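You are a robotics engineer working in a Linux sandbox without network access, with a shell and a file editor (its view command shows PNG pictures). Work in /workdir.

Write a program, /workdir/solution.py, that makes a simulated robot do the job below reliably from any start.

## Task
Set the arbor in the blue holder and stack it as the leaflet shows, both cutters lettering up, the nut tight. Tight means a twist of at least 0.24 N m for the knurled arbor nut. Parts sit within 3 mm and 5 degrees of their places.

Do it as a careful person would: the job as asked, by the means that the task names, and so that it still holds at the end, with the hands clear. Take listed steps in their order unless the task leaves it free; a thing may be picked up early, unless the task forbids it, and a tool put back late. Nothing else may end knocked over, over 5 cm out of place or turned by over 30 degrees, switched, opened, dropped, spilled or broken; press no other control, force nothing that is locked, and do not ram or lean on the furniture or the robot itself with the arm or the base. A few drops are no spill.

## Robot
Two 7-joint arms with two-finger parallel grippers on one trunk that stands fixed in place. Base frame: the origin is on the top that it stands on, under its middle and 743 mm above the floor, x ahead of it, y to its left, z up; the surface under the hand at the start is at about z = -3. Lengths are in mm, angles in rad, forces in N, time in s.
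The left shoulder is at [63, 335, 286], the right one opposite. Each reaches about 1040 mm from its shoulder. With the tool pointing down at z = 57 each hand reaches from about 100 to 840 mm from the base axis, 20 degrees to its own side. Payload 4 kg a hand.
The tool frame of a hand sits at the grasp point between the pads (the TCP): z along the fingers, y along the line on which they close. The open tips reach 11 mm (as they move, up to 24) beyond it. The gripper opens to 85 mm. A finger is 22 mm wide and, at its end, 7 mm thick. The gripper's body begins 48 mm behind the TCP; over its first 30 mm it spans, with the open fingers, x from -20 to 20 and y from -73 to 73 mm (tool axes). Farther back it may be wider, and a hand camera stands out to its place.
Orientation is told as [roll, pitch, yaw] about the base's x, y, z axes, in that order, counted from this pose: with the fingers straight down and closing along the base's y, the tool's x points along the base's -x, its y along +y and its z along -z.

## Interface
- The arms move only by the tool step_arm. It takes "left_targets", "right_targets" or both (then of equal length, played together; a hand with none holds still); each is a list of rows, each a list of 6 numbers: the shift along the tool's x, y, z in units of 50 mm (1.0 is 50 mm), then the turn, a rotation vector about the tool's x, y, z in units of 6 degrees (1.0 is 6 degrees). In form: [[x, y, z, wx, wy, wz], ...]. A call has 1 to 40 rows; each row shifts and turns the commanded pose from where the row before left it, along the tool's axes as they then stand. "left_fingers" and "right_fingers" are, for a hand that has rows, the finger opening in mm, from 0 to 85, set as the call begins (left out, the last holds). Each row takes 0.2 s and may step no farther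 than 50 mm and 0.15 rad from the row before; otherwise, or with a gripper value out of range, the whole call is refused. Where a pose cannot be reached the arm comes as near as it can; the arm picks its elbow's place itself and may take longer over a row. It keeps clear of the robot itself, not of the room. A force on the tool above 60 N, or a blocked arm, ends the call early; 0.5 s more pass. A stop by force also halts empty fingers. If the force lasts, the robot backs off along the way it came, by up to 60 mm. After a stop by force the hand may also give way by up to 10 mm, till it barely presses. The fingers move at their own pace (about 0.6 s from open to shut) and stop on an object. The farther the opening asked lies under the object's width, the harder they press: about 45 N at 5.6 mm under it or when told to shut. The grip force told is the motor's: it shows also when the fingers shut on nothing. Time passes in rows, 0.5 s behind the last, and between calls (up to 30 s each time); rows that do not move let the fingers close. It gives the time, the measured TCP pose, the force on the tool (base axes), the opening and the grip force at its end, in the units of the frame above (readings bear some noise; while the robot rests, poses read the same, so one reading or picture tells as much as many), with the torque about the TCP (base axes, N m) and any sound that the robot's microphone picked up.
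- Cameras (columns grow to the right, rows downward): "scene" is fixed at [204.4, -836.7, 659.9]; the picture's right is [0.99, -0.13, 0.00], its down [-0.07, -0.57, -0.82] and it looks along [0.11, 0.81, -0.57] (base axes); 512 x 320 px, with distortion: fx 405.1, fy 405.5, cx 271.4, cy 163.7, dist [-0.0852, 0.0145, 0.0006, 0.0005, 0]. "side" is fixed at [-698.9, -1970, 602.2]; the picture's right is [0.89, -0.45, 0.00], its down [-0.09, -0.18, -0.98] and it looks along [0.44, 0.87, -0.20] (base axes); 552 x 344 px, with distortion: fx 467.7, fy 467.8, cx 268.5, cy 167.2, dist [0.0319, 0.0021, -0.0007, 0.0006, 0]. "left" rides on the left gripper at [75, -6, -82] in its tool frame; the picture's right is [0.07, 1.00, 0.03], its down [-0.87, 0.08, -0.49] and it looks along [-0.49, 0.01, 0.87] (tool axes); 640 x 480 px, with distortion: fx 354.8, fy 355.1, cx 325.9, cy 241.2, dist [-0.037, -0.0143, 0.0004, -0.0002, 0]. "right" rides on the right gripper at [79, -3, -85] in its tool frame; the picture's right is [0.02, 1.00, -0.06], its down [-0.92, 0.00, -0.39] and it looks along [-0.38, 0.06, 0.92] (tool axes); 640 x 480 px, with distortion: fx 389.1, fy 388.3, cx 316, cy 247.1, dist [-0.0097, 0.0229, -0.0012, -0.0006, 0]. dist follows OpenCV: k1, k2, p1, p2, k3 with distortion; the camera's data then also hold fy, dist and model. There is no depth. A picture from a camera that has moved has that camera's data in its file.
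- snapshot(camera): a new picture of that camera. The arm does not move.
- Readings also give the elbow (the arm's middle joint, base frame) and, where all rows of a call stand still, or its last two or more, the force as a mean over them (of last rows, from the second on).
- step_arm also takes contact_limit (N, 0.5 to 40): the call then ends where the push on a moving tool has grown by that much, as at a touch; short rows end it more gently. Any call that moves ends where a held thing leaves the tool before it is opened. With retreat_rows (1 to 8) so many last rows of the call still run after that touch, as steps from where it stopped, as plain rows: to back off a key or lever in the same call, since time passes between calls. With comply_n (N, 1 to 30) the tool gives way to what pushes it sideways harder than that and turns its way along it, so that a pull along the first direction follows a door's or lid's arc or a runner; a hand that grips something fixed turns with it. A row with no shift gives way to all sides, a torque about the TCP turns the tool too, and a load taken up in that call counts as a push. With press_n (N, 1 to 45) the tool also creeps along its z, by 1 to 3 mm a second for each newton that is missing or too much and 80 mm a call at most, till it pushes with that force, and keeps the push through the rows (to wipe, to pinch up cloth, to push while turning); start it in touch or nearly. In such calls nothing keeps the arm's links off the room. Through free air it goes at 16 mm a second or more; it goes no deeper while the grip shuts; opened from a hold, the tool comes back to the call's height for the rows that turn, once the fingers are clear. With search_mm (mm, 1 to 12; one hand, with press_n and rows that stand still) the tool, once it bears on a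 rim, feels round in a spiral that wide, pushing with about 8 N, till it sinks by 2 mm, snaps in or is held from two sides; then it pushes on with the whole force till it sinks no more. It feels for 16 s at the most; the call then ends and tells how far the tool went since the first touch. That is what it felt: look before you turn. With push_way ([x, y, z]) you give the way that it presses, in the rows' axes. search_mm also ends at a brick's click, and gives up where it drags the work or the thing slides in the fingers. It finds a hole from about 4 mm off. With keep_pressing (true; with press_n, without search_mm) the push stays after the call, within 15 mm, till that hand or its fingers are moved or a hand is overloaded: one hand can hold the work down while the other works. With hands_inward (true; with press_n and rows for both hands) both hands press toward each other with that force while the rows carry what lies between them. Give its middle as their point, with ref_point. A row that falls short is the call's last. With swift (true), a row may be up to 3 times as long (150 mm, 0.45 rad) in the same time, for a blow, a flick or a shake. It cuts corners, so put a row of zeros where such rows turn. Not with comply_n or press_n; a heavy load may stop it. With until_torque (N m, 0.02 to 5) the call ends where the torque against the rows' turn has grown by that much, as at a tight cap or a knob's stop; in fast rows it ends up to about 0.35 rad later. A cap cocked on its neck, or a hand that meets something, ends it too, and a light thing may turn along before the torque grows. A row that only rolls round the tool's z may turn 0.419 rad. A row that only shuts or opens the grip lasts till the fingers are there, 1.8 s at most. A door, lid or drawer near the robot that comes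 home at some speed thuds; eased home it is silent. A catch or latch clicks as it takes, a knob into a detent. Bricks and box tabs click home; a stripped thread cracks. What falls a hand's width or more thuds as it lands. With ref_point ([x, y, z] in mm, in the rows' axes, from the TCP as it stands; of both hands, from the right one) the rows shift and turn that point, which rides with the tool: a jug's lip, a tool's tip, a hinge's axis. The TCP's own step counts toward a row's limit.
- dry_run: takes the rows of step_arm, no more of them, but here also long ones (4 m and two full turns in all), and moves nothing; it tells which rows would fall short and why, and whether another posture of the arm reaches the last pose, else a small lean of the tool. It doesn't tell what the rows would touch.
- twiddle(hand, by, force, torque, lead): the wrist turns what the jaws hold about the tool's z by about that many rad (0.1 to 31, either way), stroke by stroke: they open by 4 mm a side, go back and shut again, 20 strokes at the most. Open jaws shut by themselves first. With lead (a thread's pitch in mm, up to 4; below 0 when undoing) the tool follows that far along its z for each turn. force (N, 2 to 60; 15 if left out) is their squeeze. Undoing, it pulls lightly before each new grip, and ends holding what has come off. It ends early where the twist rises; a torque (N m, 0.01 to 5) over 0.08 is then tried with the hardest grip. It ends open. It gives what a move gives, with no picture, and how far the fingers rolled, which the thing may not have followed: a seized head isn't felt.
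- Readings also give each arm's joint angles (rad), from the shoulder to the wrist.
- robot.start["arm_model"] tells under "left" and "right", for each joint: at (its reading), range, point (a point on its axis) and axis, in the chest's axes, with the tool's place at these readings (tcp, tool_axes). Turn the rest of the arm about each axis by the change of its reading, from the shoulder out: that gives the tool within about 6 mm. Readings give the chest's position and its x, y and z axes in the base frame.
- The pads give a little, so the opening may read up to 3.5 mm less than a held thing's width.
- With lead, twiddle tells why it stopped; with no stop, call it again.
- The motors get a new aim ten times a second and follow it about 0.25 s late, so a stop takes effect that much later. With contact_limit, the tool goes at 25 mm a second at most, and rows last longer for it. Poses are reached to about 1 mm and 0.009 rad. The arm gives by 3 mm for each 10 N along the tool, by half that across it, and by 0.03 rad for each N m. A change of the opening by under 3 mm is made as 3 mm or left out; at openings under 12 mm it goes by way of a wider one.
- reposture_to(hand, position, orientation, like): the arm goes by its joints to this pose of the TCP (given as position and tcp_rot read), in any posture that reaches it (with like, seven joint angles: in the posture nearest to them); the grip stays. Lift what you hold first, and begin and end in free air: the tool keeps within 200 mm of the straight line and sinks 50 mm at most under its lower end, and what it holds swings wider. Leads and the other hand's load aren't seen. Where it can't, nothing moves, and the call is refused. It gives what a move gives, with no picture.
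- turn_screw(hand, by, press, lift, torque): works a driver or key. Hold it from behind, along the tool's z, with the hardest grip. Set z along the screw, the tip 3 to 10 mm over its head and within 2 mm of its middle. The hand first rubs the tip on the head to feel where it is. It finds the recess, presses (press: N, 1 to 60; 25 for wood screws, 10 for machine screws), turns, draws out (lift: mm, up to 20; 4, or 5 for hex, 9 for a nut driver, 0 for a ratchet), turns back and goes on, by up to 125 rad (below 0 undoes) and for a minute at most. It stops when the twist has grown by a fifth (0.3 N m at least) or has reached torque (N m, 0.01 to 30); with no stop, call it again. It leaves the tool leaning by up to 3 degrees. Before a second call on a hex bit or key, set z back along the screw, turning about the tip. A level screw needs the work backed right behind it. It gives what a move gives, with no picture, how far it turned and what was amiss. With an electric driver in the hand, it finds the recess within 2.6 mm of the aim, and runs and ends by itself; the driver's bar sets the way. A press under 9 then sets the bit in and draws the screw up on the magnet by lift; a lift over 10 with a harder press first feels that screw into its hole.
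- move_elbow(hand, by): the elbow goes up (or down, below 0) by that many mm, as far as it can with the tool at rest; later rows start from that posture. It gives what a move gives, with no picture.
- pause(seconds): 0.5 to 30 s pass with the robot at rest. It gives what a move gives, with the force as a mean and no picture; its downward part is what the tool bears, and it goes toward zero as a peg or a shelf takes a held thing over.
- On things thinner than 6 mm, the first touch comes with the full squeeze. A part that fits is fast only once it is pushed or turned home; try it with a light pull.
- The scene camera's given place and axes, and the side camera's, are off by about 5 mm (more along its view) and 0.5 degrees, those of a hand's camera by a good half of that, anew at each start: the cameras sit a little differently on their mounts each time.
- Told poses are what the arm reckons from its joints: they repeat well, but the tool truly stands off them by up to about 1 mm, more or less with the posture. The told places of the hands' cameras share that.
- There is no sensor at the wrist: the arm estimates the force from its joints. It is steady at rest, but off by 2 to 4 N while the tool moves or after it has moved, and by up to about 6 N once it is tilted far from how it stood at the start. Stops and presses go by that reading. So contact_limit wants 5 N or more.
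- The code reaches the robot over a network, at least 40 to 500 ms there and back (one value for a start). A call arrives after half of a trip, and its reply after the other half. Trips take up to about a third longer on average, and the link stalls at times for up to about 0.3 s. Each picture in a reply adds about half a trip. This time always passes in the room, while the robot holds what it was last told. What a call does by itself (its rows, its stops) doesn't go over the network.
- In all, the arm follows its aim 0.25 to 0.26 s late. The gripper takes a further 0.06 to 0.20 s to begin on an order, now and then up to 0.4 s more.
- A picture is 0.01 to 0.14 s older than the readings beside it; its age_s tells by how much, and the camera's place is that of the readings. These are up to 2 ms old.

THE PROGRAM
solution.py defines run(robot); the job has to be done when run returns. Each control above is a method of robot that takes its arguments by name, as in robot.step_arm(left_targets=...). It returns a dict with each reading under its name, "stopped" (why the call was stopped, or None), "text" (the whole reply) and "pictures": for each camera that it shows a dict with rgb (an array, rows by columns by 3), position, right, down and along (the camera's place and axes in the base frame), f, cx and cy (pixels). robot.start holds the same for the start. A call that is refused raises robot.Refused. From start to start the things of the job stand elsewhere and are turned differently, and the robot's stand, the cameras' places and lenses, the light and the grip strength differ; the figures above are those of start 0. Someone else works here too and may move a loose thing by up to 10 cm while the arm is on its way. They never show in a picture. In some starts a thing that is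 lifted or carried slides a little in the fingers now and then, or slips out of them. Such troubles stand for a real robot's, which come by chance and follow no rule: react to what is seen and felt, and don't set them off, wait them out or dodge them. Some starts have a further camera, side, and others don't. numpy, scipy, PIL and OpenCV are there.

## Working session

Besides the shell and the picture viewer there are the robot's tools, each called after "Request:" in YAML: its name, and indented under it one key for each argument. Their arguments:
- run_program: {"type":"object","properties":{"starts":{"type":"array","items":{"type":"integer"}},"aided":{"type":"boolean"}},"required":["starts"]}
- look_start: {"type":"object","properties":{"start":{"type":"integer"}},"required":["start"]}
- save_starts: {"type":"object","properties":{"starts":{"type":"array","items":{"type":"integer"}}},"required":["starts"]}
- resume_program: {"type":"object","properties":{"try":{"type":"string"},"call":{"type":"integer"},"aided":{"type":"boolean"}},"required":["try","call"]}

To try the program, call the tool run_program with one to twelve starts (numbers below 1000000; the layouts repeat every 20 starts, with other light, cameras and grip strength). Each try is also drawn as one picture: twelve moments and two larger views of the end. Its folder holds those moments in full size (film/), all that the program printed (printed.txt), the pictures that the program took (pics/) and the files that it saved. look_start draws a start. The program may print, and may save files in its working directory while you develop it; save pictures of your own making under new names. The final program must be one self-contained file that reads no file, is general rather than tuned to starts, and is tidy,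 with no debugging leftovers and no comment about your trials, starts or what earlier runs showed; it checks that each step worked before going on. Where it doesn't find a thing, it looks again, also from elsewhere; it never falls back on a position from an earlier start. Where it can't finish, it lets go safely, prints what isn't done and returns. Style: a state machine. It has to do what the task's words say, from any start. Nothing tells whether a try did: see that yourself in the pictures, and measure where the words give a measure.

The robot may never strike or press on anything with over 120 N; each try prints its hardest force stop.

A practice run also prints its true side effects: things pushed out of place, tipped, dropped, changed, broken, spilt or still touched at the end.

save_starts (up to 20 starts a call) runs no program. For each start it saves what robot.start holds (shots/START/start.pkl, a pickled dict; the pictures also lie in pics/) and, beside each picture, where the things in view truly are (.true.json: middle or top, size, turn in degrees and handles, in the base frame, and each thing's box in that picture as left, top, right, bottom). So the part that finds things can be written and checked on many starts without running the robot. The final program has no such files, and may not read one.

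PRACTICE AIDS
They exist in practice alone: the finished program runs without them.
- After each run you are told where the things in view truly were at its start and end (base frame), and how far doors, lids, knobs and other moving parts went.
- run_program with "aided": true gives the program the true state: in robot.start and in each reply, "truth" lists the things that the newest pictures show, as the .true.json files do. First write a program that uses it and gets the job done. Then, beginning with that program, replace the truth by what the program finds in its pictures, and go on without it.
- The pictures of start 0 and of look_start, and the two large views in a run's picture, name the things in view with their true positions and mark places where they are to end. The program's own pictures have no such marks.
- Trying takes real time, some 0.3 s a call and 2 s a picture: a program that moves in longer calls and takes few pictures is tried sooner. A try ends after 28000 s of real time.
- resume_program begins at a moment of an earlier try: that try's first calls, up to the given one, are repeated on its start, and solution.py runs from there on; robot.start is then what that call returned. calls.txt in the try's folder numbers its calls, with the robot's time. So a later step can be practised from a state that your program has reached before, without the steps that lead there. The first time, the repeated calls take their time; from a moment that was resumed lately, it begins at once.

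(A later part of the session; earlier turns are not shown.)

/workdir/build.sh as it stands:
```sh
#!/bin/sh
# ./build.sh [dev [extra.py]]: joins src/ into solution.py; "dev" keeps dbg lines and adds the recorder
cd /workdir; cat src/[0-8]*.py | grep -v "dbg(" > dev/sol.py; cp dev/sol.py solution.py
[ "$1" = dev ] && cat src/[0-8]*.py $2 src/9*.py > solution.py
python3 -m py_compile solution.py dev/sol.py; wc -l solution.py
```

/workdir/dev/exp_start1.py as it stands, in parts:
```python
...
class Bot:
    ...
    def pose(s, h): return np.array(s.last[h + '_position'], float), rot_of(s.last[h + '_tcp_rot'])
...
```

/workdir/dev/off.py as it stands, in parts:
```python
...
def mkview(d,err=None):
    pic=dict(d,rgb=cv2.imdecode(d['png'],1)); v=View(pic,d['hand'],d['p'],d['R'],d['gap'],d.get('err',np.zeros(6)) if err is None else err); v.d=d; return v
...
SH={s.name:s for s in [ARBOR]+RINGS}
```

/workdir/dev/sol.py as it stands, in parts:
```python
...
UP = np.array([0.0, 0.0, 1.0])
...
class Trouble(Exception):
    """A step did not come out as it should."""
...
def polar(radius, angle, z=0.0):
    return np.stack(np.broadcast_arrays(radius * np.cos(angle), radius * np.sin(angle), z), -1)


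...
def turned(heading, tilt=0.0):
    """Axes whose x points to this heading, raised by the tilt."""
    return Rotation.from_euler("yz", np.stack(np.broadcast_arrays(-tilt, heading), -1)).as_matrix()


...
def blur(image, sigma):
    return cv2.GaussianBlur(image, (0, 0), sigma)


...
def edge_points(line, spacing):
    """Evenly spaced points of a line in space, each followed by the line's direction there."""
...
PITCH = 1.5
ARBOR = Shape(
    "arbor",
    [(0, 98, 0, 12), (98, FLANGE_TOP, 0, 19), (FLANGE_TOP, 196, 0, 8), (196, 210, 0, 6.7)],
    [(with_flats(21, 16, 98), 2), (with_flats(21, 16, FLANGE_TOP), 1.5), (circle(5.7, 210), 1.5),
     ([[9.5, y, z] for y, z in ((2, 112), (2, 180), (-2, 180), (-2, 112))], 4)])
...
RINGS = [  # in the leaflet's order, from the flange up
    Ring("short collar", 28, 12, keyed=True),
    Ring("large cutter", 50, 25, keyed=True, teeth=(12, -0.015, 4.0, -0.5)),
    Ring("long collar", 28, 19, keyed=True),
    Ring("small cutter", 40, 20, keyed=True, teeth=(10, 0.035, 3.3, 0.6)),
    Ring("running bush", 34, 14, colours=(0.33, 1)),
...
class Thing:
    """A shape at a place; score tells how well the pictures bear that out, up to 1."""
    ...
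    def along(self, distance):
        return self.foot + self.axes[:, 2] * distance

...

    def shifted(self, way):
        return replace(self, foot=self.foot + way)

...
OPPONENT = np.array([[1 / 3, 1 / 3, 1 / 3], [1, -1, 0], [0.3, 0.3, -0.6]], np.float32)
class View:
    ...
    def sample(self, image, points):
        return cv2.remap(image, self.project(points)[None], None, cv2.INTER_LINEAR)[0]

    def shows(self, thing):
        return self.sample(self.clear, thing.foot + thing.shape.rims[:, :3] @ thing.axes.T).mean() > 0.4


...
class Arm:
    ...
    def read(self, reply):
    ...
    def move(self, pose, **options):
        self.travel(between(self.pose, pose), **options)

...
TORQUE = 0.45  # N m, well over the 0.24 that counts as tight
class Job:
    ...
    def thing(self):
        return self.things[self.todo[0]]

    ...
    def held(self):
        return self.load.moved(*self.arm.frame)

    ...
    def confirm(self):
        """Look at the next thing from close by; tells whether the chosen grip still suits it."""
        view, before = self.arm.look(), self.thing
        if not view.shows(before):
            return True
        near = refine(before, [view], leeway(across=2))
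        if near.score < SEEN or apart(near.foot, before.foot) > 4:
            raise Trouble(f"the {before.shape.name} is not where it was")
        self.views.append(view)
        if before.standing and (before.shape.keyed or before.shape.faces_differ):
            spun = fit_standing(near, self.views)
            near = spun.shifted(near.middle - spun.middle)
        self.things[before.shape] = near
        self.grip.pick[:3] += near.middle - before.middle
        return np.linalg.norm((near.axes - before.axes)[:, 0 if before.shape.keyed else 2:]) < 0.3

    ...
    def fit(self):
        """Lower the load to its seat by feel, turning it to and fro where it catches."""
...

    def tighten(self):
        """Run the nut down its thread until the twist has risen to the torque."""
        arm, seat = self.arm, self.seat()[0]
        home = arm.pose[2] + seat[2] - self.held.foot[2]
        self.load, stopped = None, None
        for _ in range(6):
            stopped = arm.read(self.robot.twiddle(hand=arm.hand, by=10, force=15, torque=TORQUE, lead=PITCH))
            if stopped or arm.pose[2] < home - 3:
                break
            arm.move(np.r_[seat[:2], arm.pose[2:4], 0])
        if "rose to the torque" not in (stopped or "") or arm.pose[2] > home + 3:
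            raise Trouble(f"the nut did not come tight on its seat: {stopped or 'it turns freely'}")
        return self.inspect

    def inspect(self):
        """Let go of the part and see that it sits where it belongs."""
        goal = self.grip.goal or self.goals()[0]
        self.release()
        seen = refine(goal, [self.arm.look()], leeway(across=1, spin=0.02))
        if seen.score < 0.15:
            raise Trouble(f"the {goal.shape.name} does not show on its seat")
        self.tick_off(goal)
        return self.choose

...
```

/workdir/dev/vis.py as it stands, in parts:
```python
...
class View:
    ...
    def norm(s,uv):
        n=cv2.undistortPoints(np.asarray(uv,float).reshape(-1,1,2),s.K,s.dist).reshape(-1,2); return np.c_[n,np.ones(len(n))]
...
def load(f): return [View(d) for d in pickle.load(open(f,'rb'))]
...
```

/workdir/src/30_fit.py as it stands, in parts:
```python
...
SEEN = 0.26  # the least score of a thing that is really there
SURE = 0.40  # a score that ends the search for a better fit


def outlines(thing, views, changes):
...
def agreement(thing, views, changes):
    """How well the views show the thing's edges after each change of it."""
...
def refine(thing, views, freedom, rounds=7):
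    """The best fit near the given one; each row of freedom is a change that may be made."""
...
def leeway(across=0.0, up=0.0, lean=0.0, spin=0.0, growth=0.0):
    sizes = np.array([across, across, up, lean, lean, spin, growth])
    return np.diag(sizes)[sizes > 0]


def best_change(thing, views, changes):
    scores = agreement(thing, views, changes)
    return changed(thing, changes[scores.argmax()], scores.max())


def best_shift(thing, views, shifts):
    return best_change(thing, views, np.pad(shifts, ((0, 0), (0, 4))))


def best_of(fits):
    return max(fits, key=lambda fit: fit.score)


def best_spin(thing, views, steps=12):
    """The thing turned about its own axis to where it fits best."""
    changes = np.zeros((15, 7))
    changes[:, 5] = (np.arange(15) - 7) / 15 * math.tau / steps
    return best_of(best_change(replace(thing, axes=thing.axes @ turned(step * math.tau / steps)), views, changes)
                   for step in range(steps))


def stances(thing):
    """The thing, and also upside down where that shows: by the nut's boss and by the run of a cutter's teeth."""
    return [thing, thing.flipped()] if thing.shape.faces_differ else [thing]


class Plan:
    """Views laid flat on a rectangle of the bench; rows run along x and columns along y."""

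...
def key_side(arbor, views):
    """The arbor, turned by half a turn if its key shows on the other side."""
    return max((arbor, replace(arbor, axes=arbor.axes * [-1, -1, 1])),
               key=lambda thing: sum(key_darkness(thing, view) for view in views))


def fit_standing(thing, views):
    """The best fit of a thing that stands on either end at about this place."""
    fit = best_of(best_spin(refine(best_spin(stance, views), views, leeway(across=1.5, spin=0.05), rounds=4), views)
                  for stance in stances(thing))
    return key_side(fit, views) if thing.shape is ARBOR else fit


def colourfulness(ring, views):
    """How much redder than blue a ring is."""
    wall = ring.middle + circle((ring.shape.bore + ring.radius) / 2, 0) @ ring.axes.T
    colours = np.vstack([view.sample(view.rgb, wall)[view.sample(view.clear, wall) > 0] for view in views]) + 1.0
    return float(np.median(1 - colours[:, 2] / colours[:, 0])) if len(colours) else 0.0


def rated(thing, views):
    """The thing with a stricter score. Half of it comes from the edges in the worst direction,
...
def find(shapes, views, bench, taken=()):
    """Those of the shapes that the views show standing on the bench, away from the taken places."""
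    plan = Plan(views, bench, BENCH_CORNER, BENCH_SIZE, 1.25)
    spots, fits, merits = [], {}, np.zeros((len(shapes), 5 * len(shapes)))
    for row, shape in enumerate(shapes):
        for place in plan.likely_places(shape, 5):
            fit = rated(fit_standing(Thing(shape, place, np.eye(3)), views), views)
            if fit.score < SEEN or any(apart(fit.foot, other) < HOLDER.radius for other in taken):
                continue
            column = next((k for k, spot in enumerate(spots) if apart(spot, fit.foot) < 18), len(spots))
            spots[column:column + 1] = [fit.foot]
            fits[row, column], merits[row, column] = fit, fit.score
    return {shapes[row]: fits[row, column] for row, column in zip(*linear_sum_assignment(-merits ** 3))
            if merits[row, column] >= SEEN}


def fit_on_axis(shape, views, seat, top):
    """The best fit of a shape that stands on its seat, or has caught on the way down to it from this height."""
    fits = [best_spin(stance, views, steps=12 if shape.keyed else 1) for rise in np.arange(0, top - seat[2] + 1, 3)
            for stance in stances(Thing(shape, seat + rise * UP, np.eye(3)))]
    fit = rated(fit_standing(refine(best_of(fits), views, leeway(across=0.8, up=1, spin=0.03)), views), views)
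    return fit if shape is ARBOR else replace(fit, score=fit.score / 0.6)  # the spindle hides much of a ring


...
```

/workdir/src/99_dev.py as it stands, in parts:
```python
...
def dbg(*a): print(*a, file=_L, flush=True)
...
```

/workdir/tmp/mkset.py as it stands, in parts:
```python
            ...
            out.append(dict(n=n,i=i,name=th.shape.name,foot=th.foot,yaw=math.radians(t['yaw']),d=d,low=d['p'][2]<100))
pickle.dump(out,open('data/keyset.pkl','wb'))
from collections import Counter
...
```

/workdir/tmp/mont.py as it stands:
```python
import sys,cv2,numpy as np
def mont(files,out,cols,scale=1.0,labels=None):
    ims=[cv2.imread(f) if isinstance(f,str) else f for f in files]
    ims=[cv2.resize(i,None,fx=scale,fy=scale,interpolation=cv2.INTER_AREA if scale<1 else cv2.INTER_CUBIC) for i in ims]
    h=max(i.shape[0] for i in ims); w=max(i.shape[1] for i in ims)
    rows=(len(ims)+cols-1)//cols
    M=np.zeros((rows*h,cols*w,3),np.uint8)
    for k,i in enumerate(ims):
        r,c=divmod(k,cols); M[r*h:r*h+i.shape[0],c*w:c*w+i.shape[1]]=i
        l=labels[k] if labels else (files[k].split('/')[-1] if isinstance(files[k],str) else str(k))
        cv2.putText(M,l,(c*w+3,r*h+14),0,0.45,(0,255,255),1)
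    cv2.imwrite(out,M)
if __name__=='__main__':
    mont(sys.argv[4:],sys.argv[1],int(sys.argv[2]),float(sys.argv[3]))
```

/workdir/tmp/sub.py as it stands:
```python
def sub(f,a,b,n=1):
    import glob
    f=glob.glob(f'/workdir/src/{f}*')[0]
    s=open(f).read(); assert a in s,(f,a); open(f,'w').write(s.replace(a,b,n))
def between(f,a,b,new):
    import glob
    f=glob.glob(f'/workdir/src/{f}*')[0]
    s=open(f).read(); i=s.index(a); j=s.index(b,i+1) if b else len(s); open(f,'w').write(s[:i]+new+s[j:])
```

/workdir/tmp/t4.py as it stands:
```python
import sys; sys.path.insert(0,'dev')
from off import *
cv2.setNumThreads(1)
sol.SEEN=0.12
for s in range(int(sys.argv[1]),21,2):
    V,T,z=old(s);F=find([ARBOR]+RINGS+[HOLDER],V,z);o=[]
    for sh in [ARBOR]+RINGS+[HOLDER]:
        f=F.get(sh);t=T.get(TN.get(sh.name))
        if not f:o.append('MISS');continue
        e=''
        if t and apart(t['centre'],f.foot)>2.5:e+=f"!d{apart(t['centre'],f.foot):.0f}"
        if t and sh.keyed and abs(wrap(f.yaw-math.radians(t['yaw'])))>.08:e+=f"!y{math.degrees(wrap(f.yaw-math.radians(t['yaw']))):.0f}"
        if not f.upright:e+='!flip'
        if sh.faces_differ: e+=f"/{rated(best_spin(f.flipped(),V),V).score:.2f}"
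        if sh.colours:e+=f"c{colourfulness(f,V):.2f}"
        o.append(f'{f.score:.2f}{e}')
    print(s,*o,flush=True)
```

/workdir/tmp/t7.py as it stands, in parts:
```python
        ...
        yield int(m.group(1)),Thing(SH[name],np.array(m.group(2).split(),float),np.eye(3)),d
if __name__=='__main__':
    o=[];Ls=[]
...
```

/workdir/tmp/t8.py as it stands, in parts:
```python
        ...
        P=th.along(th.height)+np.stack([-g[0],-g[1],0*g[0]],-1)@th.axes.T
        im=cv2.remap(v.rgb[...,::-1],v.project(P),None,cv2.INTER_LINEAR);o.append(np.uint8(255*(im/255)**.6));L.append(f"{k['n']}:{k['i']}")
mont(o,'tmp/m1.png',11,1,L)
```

View /workdir/tmp/m1.png

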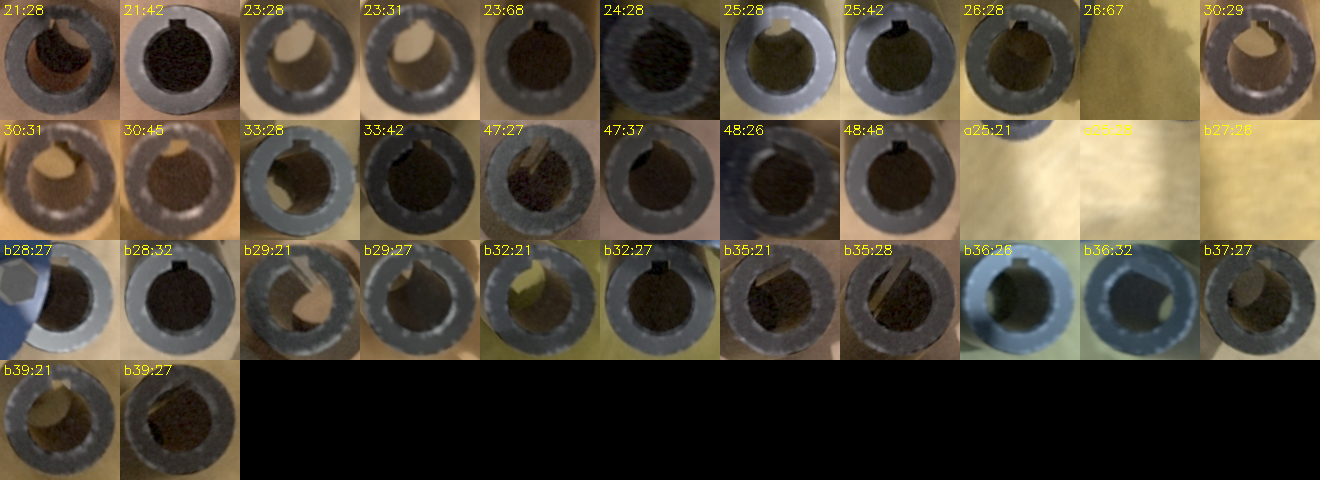

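```bash
cd /workdir && export OMP_NUM_THREADS=1 OPENBLAS_NUM_THREADS=1; cat > tmp/t9.py <<'EOF'
import sys; sys.path.insert(0,'dev')
from off import *
cv2.setNumThreads(1)
K=[k for k in pickle.load(open('data/keyset.pkl','rb')) if 'collar' in k['name']]
def variant(sh,vert=0,toponly=False):
    s=copy.copy(sh)
    if toponly: s.rims=s.rims[s.rims[:,2]>sh.height-.1]
    if vert: s.rims=np.vstack([s.rims]+[edge_points(np.array([[7.93,y,0],[7.93,y,sh.height]]),vert) for y in(-2.1,2.1)])
    return s
A=np.radians(np.arange(-180,180,1.))
def edge(th,v):
    ch=np.zeros((30,7));ch[:,5]=np.radians(np.arange(-15,15));o=[]
    for a in np.radians(np.arange(-165,180,30)):
        o.append(agreement(replace(th,axes=th.axes@turned(a)),[v],ch))
    return np.concatenate(o)
def region(th,v):
    col=np.log(blur(v.rgb.astype(np.float32),.6)+12)
    def ring(rs): return np.mean([v.sample(col,th.along(th.height)+polar(r,A)@th.axes.T) for r in rs],0)@np.array([[1/3,1/3,1/3],[2,-2,0],[1,1,-2]]).T
    bx=lambda x,n: ndimage.uniform_filter1d(x,n,0,mode='wrap')
    n=bx(ring([8.8,9.2,9.6]),19);f=bx(ring([10.9,11.4,12]),40);b=bx(ring([7,7.5]),19);m=bx(ring([8.8,9.2,9.6]),15)
    N=lambda x:np.linalg.norm(x,axis=1)
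    side=(np.roll(m,24,0)+np.roll(m,-24,0))/2
    return N(n-(f+side)/2)-N(n-b)*.5
R={}
for k in K:
    v=mkview(k['d']);sh=SH[k['name']]
    th=Thing(sh,k['foot'],turned(k['yaw']+2))
    t1=refine(th,[v],leeway(across=1.2))
    if t1.score<.26: continue
    t2=refine(replace(t1,shape=variant(sh,0,True)),[v],leeway(across=.5,growth=.015))
    k['g']=t2.scale
    t1,t2=(replace(t,axes=turned(k['yaw'])) for t in(t1,t2))
    k['c']=dict(plain=edge(t1,v),top=edge(t2,v),topv=edge(replace(t2,shape=variant(sh,2,True)),v),topv4=edge(replace(t2,shape=variant(sh,4,True)),v),reg=region(t2,v))
    k['c']['mix']=k['c']['topv']+k['c']['reg']*.1
K=[k for k in K if 'c' in k]
for low in(False,True):
    print('low',low,'scale',np.percentile([k['g'] for k in K if k['low']==low],[0,25,50,75,100]))
    for m in K[0]['c']:
        e=np.array([np.argmax(k['c'][m])-180 for k in K if k['low']==low]);ok=abs(e)<15
        print(f'  {m:6} gross {(~ok).sum()}/{len(e)} rms {np.sqrt((e[ok]**2).mean()):.1f} max {abs(e[ok]).max()}',[f"{k['n']}:{k['i']}" for k,o in zip([k for k in K if k['low']==low],ok) if not o][:6] if low else '')
EOF
python3 tmp/t9.py
```

```text
low False scale [0.96 0.98 0.99 0.99 1.02]
  plain  gross 7/42 rms 2.2 max 5 
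  top    gross 6/42 rms 2.3 max 6 
  topv   gross 8/42 rms 2.1 max 5 
  topv4  gross 6/42 rms 2.2 max 6 
  reg    gross 1/42 rms 3.0 max 8 
  mix    gross 1/42 rms 2.6 max 6 
low True scale [0.97 0.99 1.   1.   1.01]
  plain  gross 4/30 rms 4.4 max 13 ['30:29', '30:31', '48:26', 'b29:21']
  top    gross 6/30 rms 2.7 max 6 ['30:29', '30:31', '48:26', 'b29:21', 'b35:28', 'b39:27']
  topv   gross 5/30 rms 2.7 max 6 ['47:27', '48:26', 'b29:21', 'b35:28', 'b39:27']
  topv4  gross 5/30 rms 2.7 max 6 ['47:27', '48:26', 'b29:21', 'b35:28', 'b39:27']
  reg    gross 2/30 rms 3.3 max 8 ['48:26', 'b36:32']
  mix    gross 2/30 rms 2.2 max 5 ['48:26', 'b36:32']
```

```bash
cd /workdir && export OMP_NUM_THREADS=1 OPENBLAS_NUM_THREADS=1; cat > tmp/t10.py <<'EOF'
import sys; sys.path.insert(0,'dev')
from off import *
import os
cv2.setNumThreads(1)
A=np.radians(np.arange(-180,180,1.))
def variant(sh):
    s=copy.copy(sh); s.rims=s.rims[s.rims[:,2]>sh.height-.1]; return s
def edge(th,v):
    ch=np.zeros((30,7));ch[:,5]=np.radians(np.arange(-15,15))
    return np.concatenate([agreement(replace(th,axes=th.axes@turned(a)),[v],ch) for a in np.radians(np.arange(-165,180,30))])
RS=np.arange(6,13.6,.2)
if not os.path.exists('data/keyprof.pkl'):
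    K=pickle.load(open('data/keyset.pkl','rb'));O=[]
    for k in K:
        v=mkview(k['d']);sh=SH[k['name']]
        t1=refine(Thing(sh,k['foot'],turned(k['yaw']+(0 if sh.teeth else 2))),[v],leeway(across=1.2))
        if t1.score<.26: continue
        t2=refine(replace(t1,shape=variant(sh)),[v],leeway(across=.5,growth=.015))
        t3=refine(t1,[v],leeway(across=.5,growth=.015))
        t1,t2,t3=(replace(t,axes=turned(k['yaw'])) for t in(t1,t2,t3))
        P={n:np.array([v.sample(v.rgb.astype(np.float32),t.along(t.height)+t.scale*polar(r,A)@t.axes.T) for r in RS]) for n,t in dict(t1=t1,t2=t2,t3=t3).items()}
        O.append(dict(n=k['n'],i=k['i'],name=k['name'],low=k['low'],P=P,E=dict(t1=edge(t1,v),t2=edge(t2,v),t3=edge(t3,v))))
    pickle.dump(O,open('data/keyprof.pkl','wb'))
K=pickle.load(open('data/keyprof.pkl','rb'))
bx=lambda x,n: ndimage.uniform_filter1d(x,n,0,mode='wrap')
N=lambda x:np.linalg.norm(x,axis=-1)
def rings(k,t,c=2):
    P=np.log(k['P'][t]+12)@np.array([[1/3,1/3,1/3],[c,-c,0],[c/2,c/2,-c]]).T
    return lambda a,b:P[(RS>a-.01)&(RS<b+.01)].mean(0)
def m1(k,t,c=2,w=.5):
    r=rings(k,t,c);n=bx(r(8.8,9.6),19);f=bx(r(10.8,12),41);b=bx(r(7,7.6),19);m=bx(r(8.8,9.6),15);side=(np.roll(m,24,0)+np.roll(m,-24,0))/2
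    return N(n-(f+side)/2)-N(n-b)*w
def m2(k,t,c=2,w=.5,W=25,s=5):
    r=rings(k,t,c);n=bx(r(8.8,9.6),s);f=bx(r(10.8,12),31);b=bx(r(7,7.6),s)
    return bx(N(n-f)-w*N(n-b),W)
def m3(k,t,c=2,W=25,s=5,e=.1):
    r=rings(k,t,c);n=bx(r(8.8,9.6),s);f=bx(r(10.8,12),31);b=bx(r(7,7.6),s)
    return bx((N(n-f)-N(n-b))/(N(n-f)+N(n-b)+e),W)
def m4(k,t,c=2,W=25,s=5,e=.1):
    x=m3(k,t,c,1,s,e);return bx(x,W)-bx(x,2*W+1)
def ev(name,f):
    s=f'{name:22}'
    for kind in('collar','cutter'):
        Q=[k for k in K if kind in k['name']];C=[f(k) for k in Q]
        sets=[[c for c,k in zip(C,Q) if k['low']==l] for l in(0,1)]+[[C[j]+C[j-1] for j in range(1,len(Q)) if Q[j]['low'] and not Q[j-1]['low'] and Q[j]['n']==Q[j-1]['n'] and Q[j]['name']==Q[j-1]['name']]]
        for S in sets:
            e=np.array([np.argmax(c)-180 for c in S]);ok=abs(e)<15;s+=f' | {(~ok).sum():2}/{len(e)} {np.sqrt((e[ok]**2).mean()):.1f} {abs(e[ok]).max():2}'
    print(s)
if __name__=='__main__':
  for t in('t1','t2','t3'):
    ev('edge'+t,lambda k:k['E'][t])
    for m in(m1,m2,m3,m4): ev(m.__name__+t,lambda k:m(k,t))
    for m in(m1,m2,m3,m4): ev(m.__name__+t+'+e',lambda k:m(k,t)*.1+k['E'][t])
EOF
python3 tmp/t10.py
```

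```text
edget1                 |  7/42 2.2  5 |  4/30 4.4 13 |  2/30 2.8  8 |  0/29 0.5  1 |  3/26 0.6  1 |  0/26 0.5  1
m1t1                   |  1/42 3.1  7 |  2/30 3.4  8 |  0/30 2.9  7 |  3/29 1.3  4 |  3/26 2.4  7 |  2/26 1.7  4
m2t1                   |  1/42 2.8  9 |  2/30 2.2  4 |  0/30 2.2  7 |  6/29 1.3  4 |  4/26 2.0  5 |  4/26 1.8  4
m3t1                   |  1/42 2.9  9 |  2/30 2.2  4 |  0/30 2.4  8 |  4/29 1.3  4 |  4/26 2.1  6 |  3/26 1.6  3
m4t1                   |  1/42 3.2  9 |  2/30 2.2  4 |  1/30 1.9  4 |  4/29 1.3  4 |  3/26 2.0  6 |  2/26 1.6  4
m1t1+e                 |  1/42 2.6  5 |  1/30 3.9 13 |  0/30 2.5  5 |  0/29 0.5  1 |  1/26 0.6  1 |  1/26 0.5  1
m2t1+e                 |  1/42 2.7 10 |  1/30 3.6 13 |  0/30 2.3  5 |  2/29 0.5  1 |  1/26 0.6  1 |  1/26 0.5  1
m3t1+e                 |  1/42 2.7 10 |  2/30 3.7 13 |  0/30 2.2  5 |  1/29 0.5  1 |  1/26 0.6  1 |  1/26 0.5  1
m4t1+e                 |  2/42 2.8 10 |  1/30 3.8 13 |  0/30 2.3  5 |  0/29 0.5  1 |  0/26 0.6  1 |  0/26 0.5  1
edget2                 |  6/42 2.3  6 |  6/30 2.7  6 |  1/30 2.4  6 |  0/29 0.5  1 |  1/26 0.5  1 |  0/26 0.4  1
m1t2                   |  1/42 3.2  8 |  1/30 3.7 10 |  0/30 3.3 10 |  2/29 1.5  4 |  2/26 2.3  6 |  2/26 1.6  4
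m2t2                   |  3/42 2.7 10 |  3/30 2.3  4 |  2/30 2.8 11 |  6/29 1.4  4 |  5/26 1.8  3 |  5/26 1.6  4
m3t2                   |  2/42 3.2 11 |  2/30 2.2  4 |  0/30 2.8 11 |  3/29 1.3  3 |  4/26 1.9  5 |  3/26 1.6  3
m4t2                   |  1/42 3.6 13 |  1/30 2.4  5 |  1/30 2.0  4 |  3/29 1.4  4 |  3/26 2.0  5 |  2/26 1.5  4
m1t2+e                 |  1/42 2.7  8 |  1/30 3.3 10 |  1/30 2.3  7 |  0/29 0.5  1 |  1/26 0.6  1 |  0/26 0.6  1
m2t2+e                 |  2/42 2.1  4 |  2/30 2.7  9 |  1/30 2.2  6 |  1/29 0.5  1 |  1/26 0.6  1 |  1/26 0.5  1
m3t2+e                 |  2/42 2.0  4 |  2/30 2.2  5 |  1/30 2.2  6 |  0/29 0.5  1 |  1/26 0.6  1 |  0/26 0.6  1
m4t2+e                 |  3/42 2.1  5 |  0/30 3.6 13 |  1/30 2.2  6 |  0/29 0.5  1 |  0/26 0.6  1 |  0/26 0.5  1
edget3                 |  8/42 3.1 13 |  6/30 3.8 13 |  2/30 2.8  8 |  0/29 0.5  1 |  2/26 0.5  1 |  0/26 0.5  1
m1t3                   |  1/42 3.1  7 |  2/30 3.1  8 |  0/30 2.9  9 |  2/29 1.6  4 |  2/26 2.3  6 |  2/26 1.7  4
m2t3                   |  1/42 3.0 11 |  2/30 1.9  4 |  0/30 2.5 10 |  6/29 1.3  4 |  4/26 1.8  3 |  5/26 1.6  4
m3t3                   |  1/42 3.0 10 |  2/30 1.9  4 |  0/30 2.6 11 |  3/29 1.4  4 |  4/26 1.9  5 |  3/26 1.5  3
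m4t3                   |  1/42 3.5 13 |  1/30 2.1  5 |  0/30 2.4  9 |  3/29 1.4  4 |  3/26 2.0  5 |  2/26 1.5  4
m1t3+e                 |  1/42 2.7  7 |  1/30 3.0  8 |  0/30 2.5  8 |  0/29 0.5  1 |  1/26 0.4  1 |  1/26 0.5  1
m2t3+e                 |  1/42 3.5 13 |  1/30 2.9  9 |  0/30 2.4  8 |  2/29 0.4  1 |  1/26 0.5  1 |  1/26 0.5  1
m3t3+e                 |  1/42 2.9 12 |  2/30 2.9  8 |  0/30 2.0  4 |  0/29 0.5  1 |  1/26 0.4  1 |  1/26 0.5  1
m4t3+e                 |  1/42 2.4  7 |  1/30 2.8  8 |  0/30 2.3  8 |  0/29 0.5  1 |  0/26 0.4  1 |  0/26 0.5  1
```

```bash
cd /workdir && export OMP_NUM_THREADS=1 OPENBLAS_NUM_THREADS=1; sed -i 's/\[C\[j\]+C\[j-1\] for/[2.5*C[j]+C[j-1] for/' tmp/t10.py; cat > tmp/t11.py <<'EOF'
import sys; sys.path.insert(0,'tmp')
from t10 import *
for t in('t1','t3'):
  for m in(m3,m4):
    for w in(.15,.3,.6,100): ev(f'{m.__name__}{t} {w}',lambda k:m(k,t)*w+k['E'][t])
for c in(1,2,4):
  for e in(.05,.2): ev(f'm4t3 c{c} e{e}',lambda k:m4(k,'t3',c=c,e=e)*.4+k['E']['t3'])
EOF
python3 tmp/t11.py
```

```text
m3t1 0.15              |  1/42 2.6 10 |  2/30 3.6 13 |  0/30 2.3  5 |  1/29 0.5  1 |  1/26 0.6  1 |  1/26 0.5  1
m3t1 0.3               |  1/42 2.8  9 |  2/30 2.4  5 |  0/30 3.0 11 |  2/29 0.5  1 |  1/26 0.6  1 |  1/26 0.6  1
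m3t1 0.6               |  1/42 2.9  9 |  2/30 2.3  5 |  0/30 3.0 11 |  2/29 0.6  1 |  2/26 1.0  3 |  1/26 1.0  3
m3t1 100               |  1/42 2.9  9 |  2/30 2.2  4 |  0/30 2.7 10 |  4/29 1.3  4 |  4/26 2.1  6 |  3/26 1.8  5
m4t1 0.15              |  1/42 2.9  9 |  1/30 3.6 13 |  0/30 2.4  5 |  0/29 0.5  1 |  0/26 0.6  1 |  0/26 0.5  1
m4t1 0.3               |  1/42 3.0  9 |  2/30 2.7  8 |  1/30 2.2  5 |  0/29 0.6  1 |  0/26 0.8  3 |  0/26 0.5  1
m4t1 0.6               |  1/42 3.0  8 |  2/30 2.4  5 |  1/30 2.3  5 |  0/29 0.6  1 |  0/26 0.9  3 |  0/26 0.9  3
m4t1 100               |  1/42 3.2  9 |  2/30 2.2  4 |  1/30 2.1  4 |  4/29 1.3  4 |  3/26 2.0  6 |  3/26 1.8  5
m3t3 0.15              |  1/42 2.9 12 |  2/30 2.7  8 |  1/30 2.2  4 |  0/29 0.5  1 |  1/26 0.5  1 |  1/26 0.5  1
m3t3 0.3               |  1/42 2.8 11 |  2/30 2.3  4 |  1/30 2.0  3 |  2/29 0.5  1 |  2/26 0.6  1 |  1/26 0.6  1
m3t3 0.6               |  1/42 3.0 11 |  2/30 2.1  4 |  0/30 3.1 14 |  2/29 0.5  1 |  2/26 0.7  1 |  2/26 0.6  1
m3t3 100               |  1/42 3.0 10 |  2/30 1.9  4 |  0/30 3.0 13 |  3/29 1.4  4 |  3/26 1.9  5 |  3/26 1.6  3
m4t3 0.15              |  1/42 2.7  8 |  1/30 2.7  8 |  0/30 2.1  4 |  0/29 0.5  1 |  0/26 0.5  1 |  0/26 0.5  1
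m4t3 0.3               |  1/42 2.8  8 |  2/30 2.3  5 |  0/30 2.4  8 |  0/29 0.6  1 |  0/26 0.6  1 |  0/26 0.5  1
m4t3 0.6               |  1/42 2.7  9 |  2/30 2.2  4 |  0/30 2.4  8 |  0/29 0.7  2 |  0/26 0.6  1 |  0/26 0.7  1
m4t3 100               |  1/42 3.4 13 |  1/30 2.1  5 |  1/30 1.8  4 |  3/29 1.4  4 |  3/26 1.9  5 |  3/26 1.6  4
m4t3 c1 e0.05          |  5/42 3.2 10 |  1/30 3.4 11 |  0/30 3.8 14 |  0/29 0.6  1 |  0/26 0.6  1 |  0/26 0.6  1
m4t3 c1 e0.2           |  4/42 3.3 10 |  2/30 2.7  7 |  0/30 3.6 14 |  0/29 0.6  1 |  0/26 0.6  1 |  0/26 0.6  1
m4t3 c2 e0.05          |  1/42 2.9  9 |  2/30 2.2  4 |  0/30 2.7 11 |  0/29 0.6  1 |  0/26 0.6  1 |  0/26 0.6  1
m4t3 c2 e0.2           |  1/42 2.9  9 |  2/30 2.2  5 |  1/30 1.9  3 |  0/29 0.6  1 |  0/26 0.6  1 |  0/26 0.6  1
m4t3 c4 e0.05          |  1/42 2.3  7 |  2/30 2.1  4 |  2/30 1.8  4 |  1/29 0.6  1 |  0/26 0.6  1 |  0/26 0.6  1
m4t3 c4 e0.2           |  1/42 2.3  7 |  2/30 2.1  4 |  2/30 1.8  4 |  1/29 0.5  1 |  0/26 0.6  1 |  0/26 0.5  1
```

```bash
cd /workdir && export OMP_NUM_THREADS=1 OPENBLAS_NUM_THREADS=1; PYTHONPATH=tmp python3 - <<'EOF'
from sub import *
between('30','def best_change(','def stances(','''def best_shift(thing, views, shifts):
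    scores = agreement(thing, views, np.pad(shifts, ((0, 0), (0, 4))))
    return replace(thing.shifted(shifts[scores.argmax()]), score=scores.max())


def best_of(fits):
    return max(fits, key=lambda fit: fit.score)


def spin_agreement(thing, views):
    """How well the views show the thing after each of the SPINS."""
    changes = np.outer(SPINS[:15], leeway(spin=1))
    return np.concatenate([agreement(thing.spun(angle), views, changes) for angle in SPINS[7::15]])


def best_spin(thing, views):
    if not thing.shape.keyed:
        return best_shift(thing, views, np.zeros((1, 3)))
    scores = spin_agreement(thing, views)
    return replace(thing.spun(SPINS[scores.argmax()]), score=scores.max())


''')
sub('30','''SURE = 0.40  # a score that ends the search for a better fit
''','''SURE = 0.40  # a score that ends the search for a better fit
SPINS = np.radians(np.arange(-14, 346, 2))
''')
sub('30','best_spin(stance, views, steps=12 if shape.keyed else 1)','best_spin(stance, views)')
sub('30','replace(arbor, axes=arbor.axes * [-1, -1, 1])),\n               key','arbor.spun(math.pi)), key')
between('30','def fit_standing(','def colourfulness(','''def notch_signs(ring, view):
    """For each of the SPINS, how much more the ring's face, where the keyway would be, looks like its bore."""
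    def smooth(values, width):
        return ndimage.uniform_filter1d(values, width, axis=0, mode="wrap")

    def colours(radius, width):
        lines = [ring.middle + UP * ring.height / 2 + polar(ring.scale * (radius + step), SPINS) @ ring.axes.T
                 for step in (-0.35, 0, 0.35)]
        light = np.log(np.mean([view.sample(view.rgb, line) for line in lines], 0) + 12)
        return smooth(light @ OPPONENT.T * [1, 3, 5], width)

    to_face, to_bore = (np.linalg.norm(colours(9.2, 3) - other, axis=1) for other in (colours(11.4, 15), colours(7.3, 3)))
    signs = (to_face - to_bore) / (to_face + to_bore + 0.2)
    return smooth(signs, 13) - smooth(signs, 25)


def keyway_side(ring, views):
    """The ring, turned to where the nearest views show its keyway."""
    def distance(view):
        return np.linalg.norm(view.eye - ring.middle)

    votes = np.zeros(len(SPINS))
    for view in sorted((view for view in views if view.shows(ring)), key=distance)[:8]:
        seen = refine(ring, [view], leeway(across=0.8, growth=0.015), rounds=5)
        votes += (spin_agreement(seen, [view]) + 0.25 * notch_signs(seen, view)) * max(seen.score, 0) / distance(view)
    return ring.spun(SPINS[votes.argmax()])


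def keyed_round(thing, views):
    """A standing thing, turned to where its key or keyway shows."""
    if thing.shape in RINGS and thing.shape.keyed:
        return keyway_side(thing, views)
    return key_side(thing, views) if thing.shape is ARBOR else thing


def fit_standing(thing, views):
    """The best fit of a thing that stands on either end at about this place."""
    return best_of(best_spin(refine(best_spin(stance, views), views, leeway(across=1.5, spin=0.05), rounds=4), views)
                   for stance in stances(thing))


''')
sub('30','''    return {shapes[row]: fits[row, column] for row, column in zip(*linear_sum_assignment(-merits ** 3))
            if merits[row, column] >= SEEN}''','''    return {shapes[row]: keyed_round(fits[row, column], views)
            for row, column in zip(*linear_sum_assignment(-merits ** 3)) if merits[row, column] >= SEEN}''')
sub('30','''    fit = rated(fit_standing(refine(best_of(fits), views, leeway(across=0.8, up=1, spin=0.03)), views), views)
''','''    fit = rated(keyed_round(refine(best_of(fits), views, leeway(across=0.8, up=1, spin=0.03)), views), views)
''')
sub('80','spun = fit_standing(near, self.views)','spun = keyed_round(fit_standing(near, self.views), self.views)')
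sub('10','''    def shifted(self, way):''','''    def spun(self, angle):
        return replace(self, axes=self.axes @ turned(angle))

    def shifted(self, way):''')
between('80','    def tighten(self):','    def inspect(self):','''    def tighten(self):
        """Run the nut down its thread until the twist has risen to the torque."""
        arm, seat = self.arm, self.seat()[0]
        to_go = self.held.foot[2] - seat[2]
        home, self.load = arm.pose[2] - to_go, None
        for _ in range(6):
            reply = self.robot.twiddle(hand=arm.hand, by=10, force=15, torque=TORQUE, lead=PITCH)
            to_go -= abs(reply["fingers rolled"]) * PITCH / math.tau
            stopped = arm.read(reply)
            dbg('TWIST', stopped, round(arm.pose[2] - home, 1), round(to_go, 1))
            if stopped and "rose to the torque" in stopped and to_go < 2.5:
                return self.inspect
            if stopped:
                raise Trouble(f"the nut stopped short of its seat: {stopped}")
            arm.move(np.r_[seat[:2], home + max(to_go, 0), arm.pose[3], 0])
        raise Trouble("the nut turns without coming tight")

''')
EOF
./build.sh dev; sed -i "s/^        if sh.faces_differ.*//; s/^        if sh.colours.*//" tmp/t4.py; python3 tmp/t4.py 1 > tmp/o1 & python3 tmp/t4.py 2 > tmp/o2; wait; cat tmp/o1 tmp/o2
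```

```text
1522 solution.py
1 0.54 0.43 0.50 0.53 0.49 0.52 0.62 0.54
3 0.46 0.47 0.49 0.48 0.43 0.51 0.54 0.47
5 0.51 0.51 0.52 0.50 0.44 0.48 0.59 0.48
7 0.54 0.49 0.49 0.50 0.46 0.53 0.58 0.53
9 0.55 0.51 0.51 0.49 0.50 0.54 0.58 0.52
11 0.51 0.45 0.51 0.37 0.38 0.45 0.66 0.55
13 0.46 0.45 0.47 0.45 0.40 0.44 0.59 0.48
15 0.53 0.42 0.48 0.42 0.41 0.48 0.58 0.49
17 0.45 0.46 0.43 0.46 0.52 0.45 0.62 0.49
19 0.48 0.51 0.47 0.43 0.49 0.52 0.64 0.51
2 0.55 0.49 0.53 0.45 0.43 0.46 0.59 0.49
4 0.47 0.49 0.53 0.51 0.49 0.48 0.62 0.53
6 0.49 0.45 0.48 0.40 0.43 0.53 0.66 0.51
8 0.51 0.45 0.49 0.41 0.48 0.48 0.56 0.50
10 0.52 0.49 0.50 0.53 0.40 0.47 0.54 0.52
12 0.43 0.44 0.38 0.41 0.38 0.37 0.54 0.45
14 0.51 0.54 0.52 0.40 0.44 0.50 0.66 0.51
16 0.46 0.47 0.43 0.50 0.44 0.50 0.56 0.51
18 0.56 0.50 0.51 0.49 0.48 0.61 0.60 0.51
20 0.43 0.45 0.40 0.46 0.44 0.45 0.49 0.49
```

Request:
run_program:
  starts: [60,49,51,52,55,56]

```text
start 60: the program ran to its end; ended at 1290 s after 511 calls; force stops 0; side effects: none; picture: runs/022_start60/film.png
truly, at the start (base frame, mm): 
truly, at the end (base frame, mm): stub arbor middle [307.0, -98.0, 30.0], turned 101.0 degrees; short collar middle [35.0, -50.0, 11.0], turned 153.0 degrees; large slab cutter middle [163.0, 230.0, 9.0], turned 174.0 degrees; long collar middle [341.0, -241.0, 6.0], turned -7.0 degrees; small slab cutter middle [362.0, -318.0, 7.0], turned 179.0 degrees; running bush middle [332.0, -167.0, 4.0], turned 147.0 degrees; knurled arbor nut middle [259.0, -238.0, 5.0], turned 56.0 degrees
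carry: the left hand has lost what it held
search: the short collar is not to be seen
search: the short collar is not to be seen
search: the short collar is not to be seen
search: the short collar is not to be seen
search: the short collar is not to be seen
search: the short collar is not to be seen
search: the short collar is not to be seen
search: the short collar is not to be seen
Not done, still to be fitted: short collar, large cutter, long collar, small cutter, running bush, nut
real 1489 pics 188

start 49: the program ran to its end; ended at 790 s after 264 calls; force stops 0; side effects: none; picture: runs/022_start49/film.png
truly, at the start (base frame, mm): stub arbor middle [110.0, 34.0, 97.0], turned -153.0 degrees; short collar middle [358.0, -66.0, -2.0], turned 45.0 degrees; large slab cutter middle [217.0, -251.0, 4.0], turned -149.0 degrees; long collar middle [338.0, 98.0, 1.0], turned 156.0 degrees; small slab cutter middle [210.0, 18.0, 2.0], turned 13.0 degrees; running bush middle [361.0, 289.0, -1.0], turned -121.0 degrees; knurled arbor nut middle [187.0, -116.0, 0.0], turned -160.0 degrees; leaflet middle [591.0, -127.0, 120.0], turned -102.0 degrees; arbor block middle [420.0, 163.0, 37.0], turned 52.0 degrees; micrometer case middle [529.0, -535.0, 31.0], turned -77.0 degrees
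truly, at the end (base frame, mm): stub arbor middle [307.0, -12.0, 25.0], turned -99.0 degrees; short collar middle [307.0, -12.0, 36.0], turned -100.0 degrees; large slab cutter middle [307.0, -13.0, 54.0], turned -97.0 degrees; long collar middle [307.0, -12.0, 76.0], turned -96.0 degrees; small slab cutter middle [307.0, -12.0, 95.0], turned -99.0 degrees; running bush middle [307.0, -12.0, 112.0], turned 139.0 degrees; knurled arbor nut middle [307.0, -12.0, 128.0], turned 94.0 degrees
grasp: the short collar is not where it was
The arbor is stacked and its nut is tight.
real 1001 pics 77

start 51: the program ran to its end; ended at 736 s after 262 calls; force stops 0; side effects: none; picture: runs/022_start51/film.png
truly, at the start (base frame, mm): stub arbor middle [113.0, 107.0, 103.0], turned -65.0 degrees; short collar middle [183.0, 282.0, 4.0], turned -46.0 degrees; large slab cutter middle [429.0, -220.0, 10.0], turned -102.0 degrees; long collar middle [329.0, 112.0, 7.0], turned 124.0 degrees; small slab cutter middle [282.0, 154.0, 8.0], turned 67.0 degrees; running bush middle [409.0, 178.0, 5.0], turned 85.0 degrees; knurled arbor nut middle [365.0, -113.0, 6.0], turned -62.0 degrees; arbor block middle [412.0, 272.0, 25.0], turned -68.0 degrees; leaflet middle [646.0, 118.0, 140.0], turned -80.0 degrees; micrometer case middle [677.0, -322.0, 12.0], turned -96.0 degrees
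truly, at the end (base frame, mm): stub arbor middle [356.0, 62.0, 31.0], turned -87.0 degrees; large slab cutter middle [356.0, 62.0, 60.0], turned -85.0 degrees; long collar middle [356.0, 62.0, 82.0], turned -86.0 degrees; small slab cutter middle [356.0, 62.0, 102.0], turned -88.0 degrees; running bush middle [356.0, 62.0, 119.0], turned 0.0 degrees; knurled arbor nut middle [356.0, 62.0, 134.0], turned -152.0 degrees
grasp: the large cutter is not where it was
The arbor is stacked and its nut is tight.
real 982 pics 77

start 52: the program ran to its end; ended at 666 s after 194 calls; force stops 0; side effects: none; picture: runs/022_start52/film.png
truly, at the start (base frame, mm): stub arbor middle [361.0, 9.0, 101.0], turned -19.0 degrees; short collar middle [242.0, -128.0, 2.0], turned 124.0 degrees; large slab cutter middle [413.0, 75.0, 9.0], turned 87.0 degrees; long collar middle [263.0, 99.0, 6.0], turned 10.0 degrees; small slab cutter middle [173.0, -45.0, 6.0], turned -171.0 degrees; running bush middle [403.0, -74.0, 3.0], turned -77.0 degrees; knurled arbor nut middle [446.0, 153.0, 5.0], turned -88.0 degrees; arbor block middle [414.0, 307.0, 23.0], turned -140.0 degrees; leaflet middle [611.0, -17.0, 139.0], turned -103.0 degrees; anti-seize paste tin middle [716.0, 399.0, 29.0], turned -78.0 degrees
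truly, at the end (base frame, mm): stub arbor middle [325.0, 92.0, 29.0], turned -103.0 degrees; short collar middle [325.0, 92.0, 40.0], turned -99.0 degrees; large slab cutter middle [325.0, 92.0, 59.0], turned -104.0 degrees; long collar middle [325.0, 92.0, 81.0], turned -104.0 degrees; small slab cutter middle [325.0, 92.0, 100.0], turned -104.0 degrees; running bush middle [325.0, 92.0, 117.0], turned -125.0 degrees; knurled arbor nut middle [325.0, 92.0, 133.0], turned -147.0 degrees
The arbor is stacked and its nut is tight.
real 910 pics 55

start 55: the program ran to its end; ended at 727 s after 257 calls; force stops 0; side effects: none; picture: runs/022_start55/film.png
truly, at the start (base frame, mm): stub arbor middle [174.0, -12.0, 104.0], turned -176.0 degrees; short collar middle [471.0, 88.0, 5.0], turned 54.0 degrees; large slab cutter middle [355.0, -179.0, 11.0], turned 91.0 degrees; long collar middle [474.0, 168.0, 8.0], turned 39.0 degrees; small slab cutter middle [307.0, 173.0, 9.0], turned 160.0 degrees; running bush middle [466.0, -105.0, 6.0], turned 42.0 degrees; knurled arbor nut middle [278.0, 102.0, 7.0], turned -74.0 degrees; arbor block middle [372.0, 281.0, 26.0], turned -134.0 degrees; leaflet middle [644.0, 99.0, 133.0], turned -91.0 degrees; anti-seize paste tin middle [696.0, 519.0, 32.0], turned -126.0 degrees; micrometer case middle [668.0, -368.0, 14.0], turned -84.0 degrees
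truly, at the end (base frame, mm): stub arbor middle [354.0, 63.0, 32.0], turned -90.0 degrees; short collar middle [354.0, 63.0, 42.0], turned -94.0 degrees; large slab cutter middle [354.0, 63.0, 61.0], turned -89.0 degrees; long collar middle [354.0, 63.0, 83.0], turned -93.0 degrees; small slab cutter middle [354.0, 63.0, 102.0], turned -93.0 degrees; running bush middle [354.0, 63.0, 119.0], turned 66.0 degrees; knurled arbor nut middle [354.0, 63.0, 135.0], turned -67.0 degrees
grasp: the running bush is not where it was
The arbor is stacked and its nut is tight.
real 931 pics 77

start 56: the program ran to its end; ended at 641 s after 195 calls; force stops 0; side effects: none; picture: runs/022_start56/film.png
truly, at the start (base frame, mm): stub arbor middle [411.0, -20.0, 97.0], turned -48.0 degrees; short collar middle [159.0, -164.0, -2.0], turned -85.0 degrees; large slab cutter middle [369.0, 292.0, 4.0], turned 166.0 degrees; long collar middle [219.0, 27.0, 1.0], turned -25.0 degrees; small slab cutter middle [319.0, -166.0, 2.0], turned 147.0 degrees; running bush middle [351.0, 96.0, -1.0], turned 69.0 degrees; knurled arbor nut middle [217.0, -110.0, 0.0], turned -108.0 degrees; leaflet middle [567.0, -117.0, 120.0], turned -128.0 degrees; arbor block middle [470.0, 172.0, 19.0], turned -165.0 degrees
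truly, at the end (base frame, mm): stub arbor middle [291.0, 33.0, 25.0], turned 47.0 degrees; short collar middle [291.0, 32.0, 36.0], turned 47.0 degrees; large slab cutter middle [291.0, 32.0, 54.0], turned 47.0 degrees; long collar middle [291.0, 32.0, 76.0], turned 47.0 degrees; small slab cutter middle [291.0, 32.0, 96.0], turned 47.0 degrees; running bush middle [291.0, 32.0, 113.0], turned 173.0 degrees; knurled arbor nut middle [291.0, 33.0, 128.0], turned -71.0 degrees
The arbor is stacked and its nut is tight.
real 873 pics 55
```

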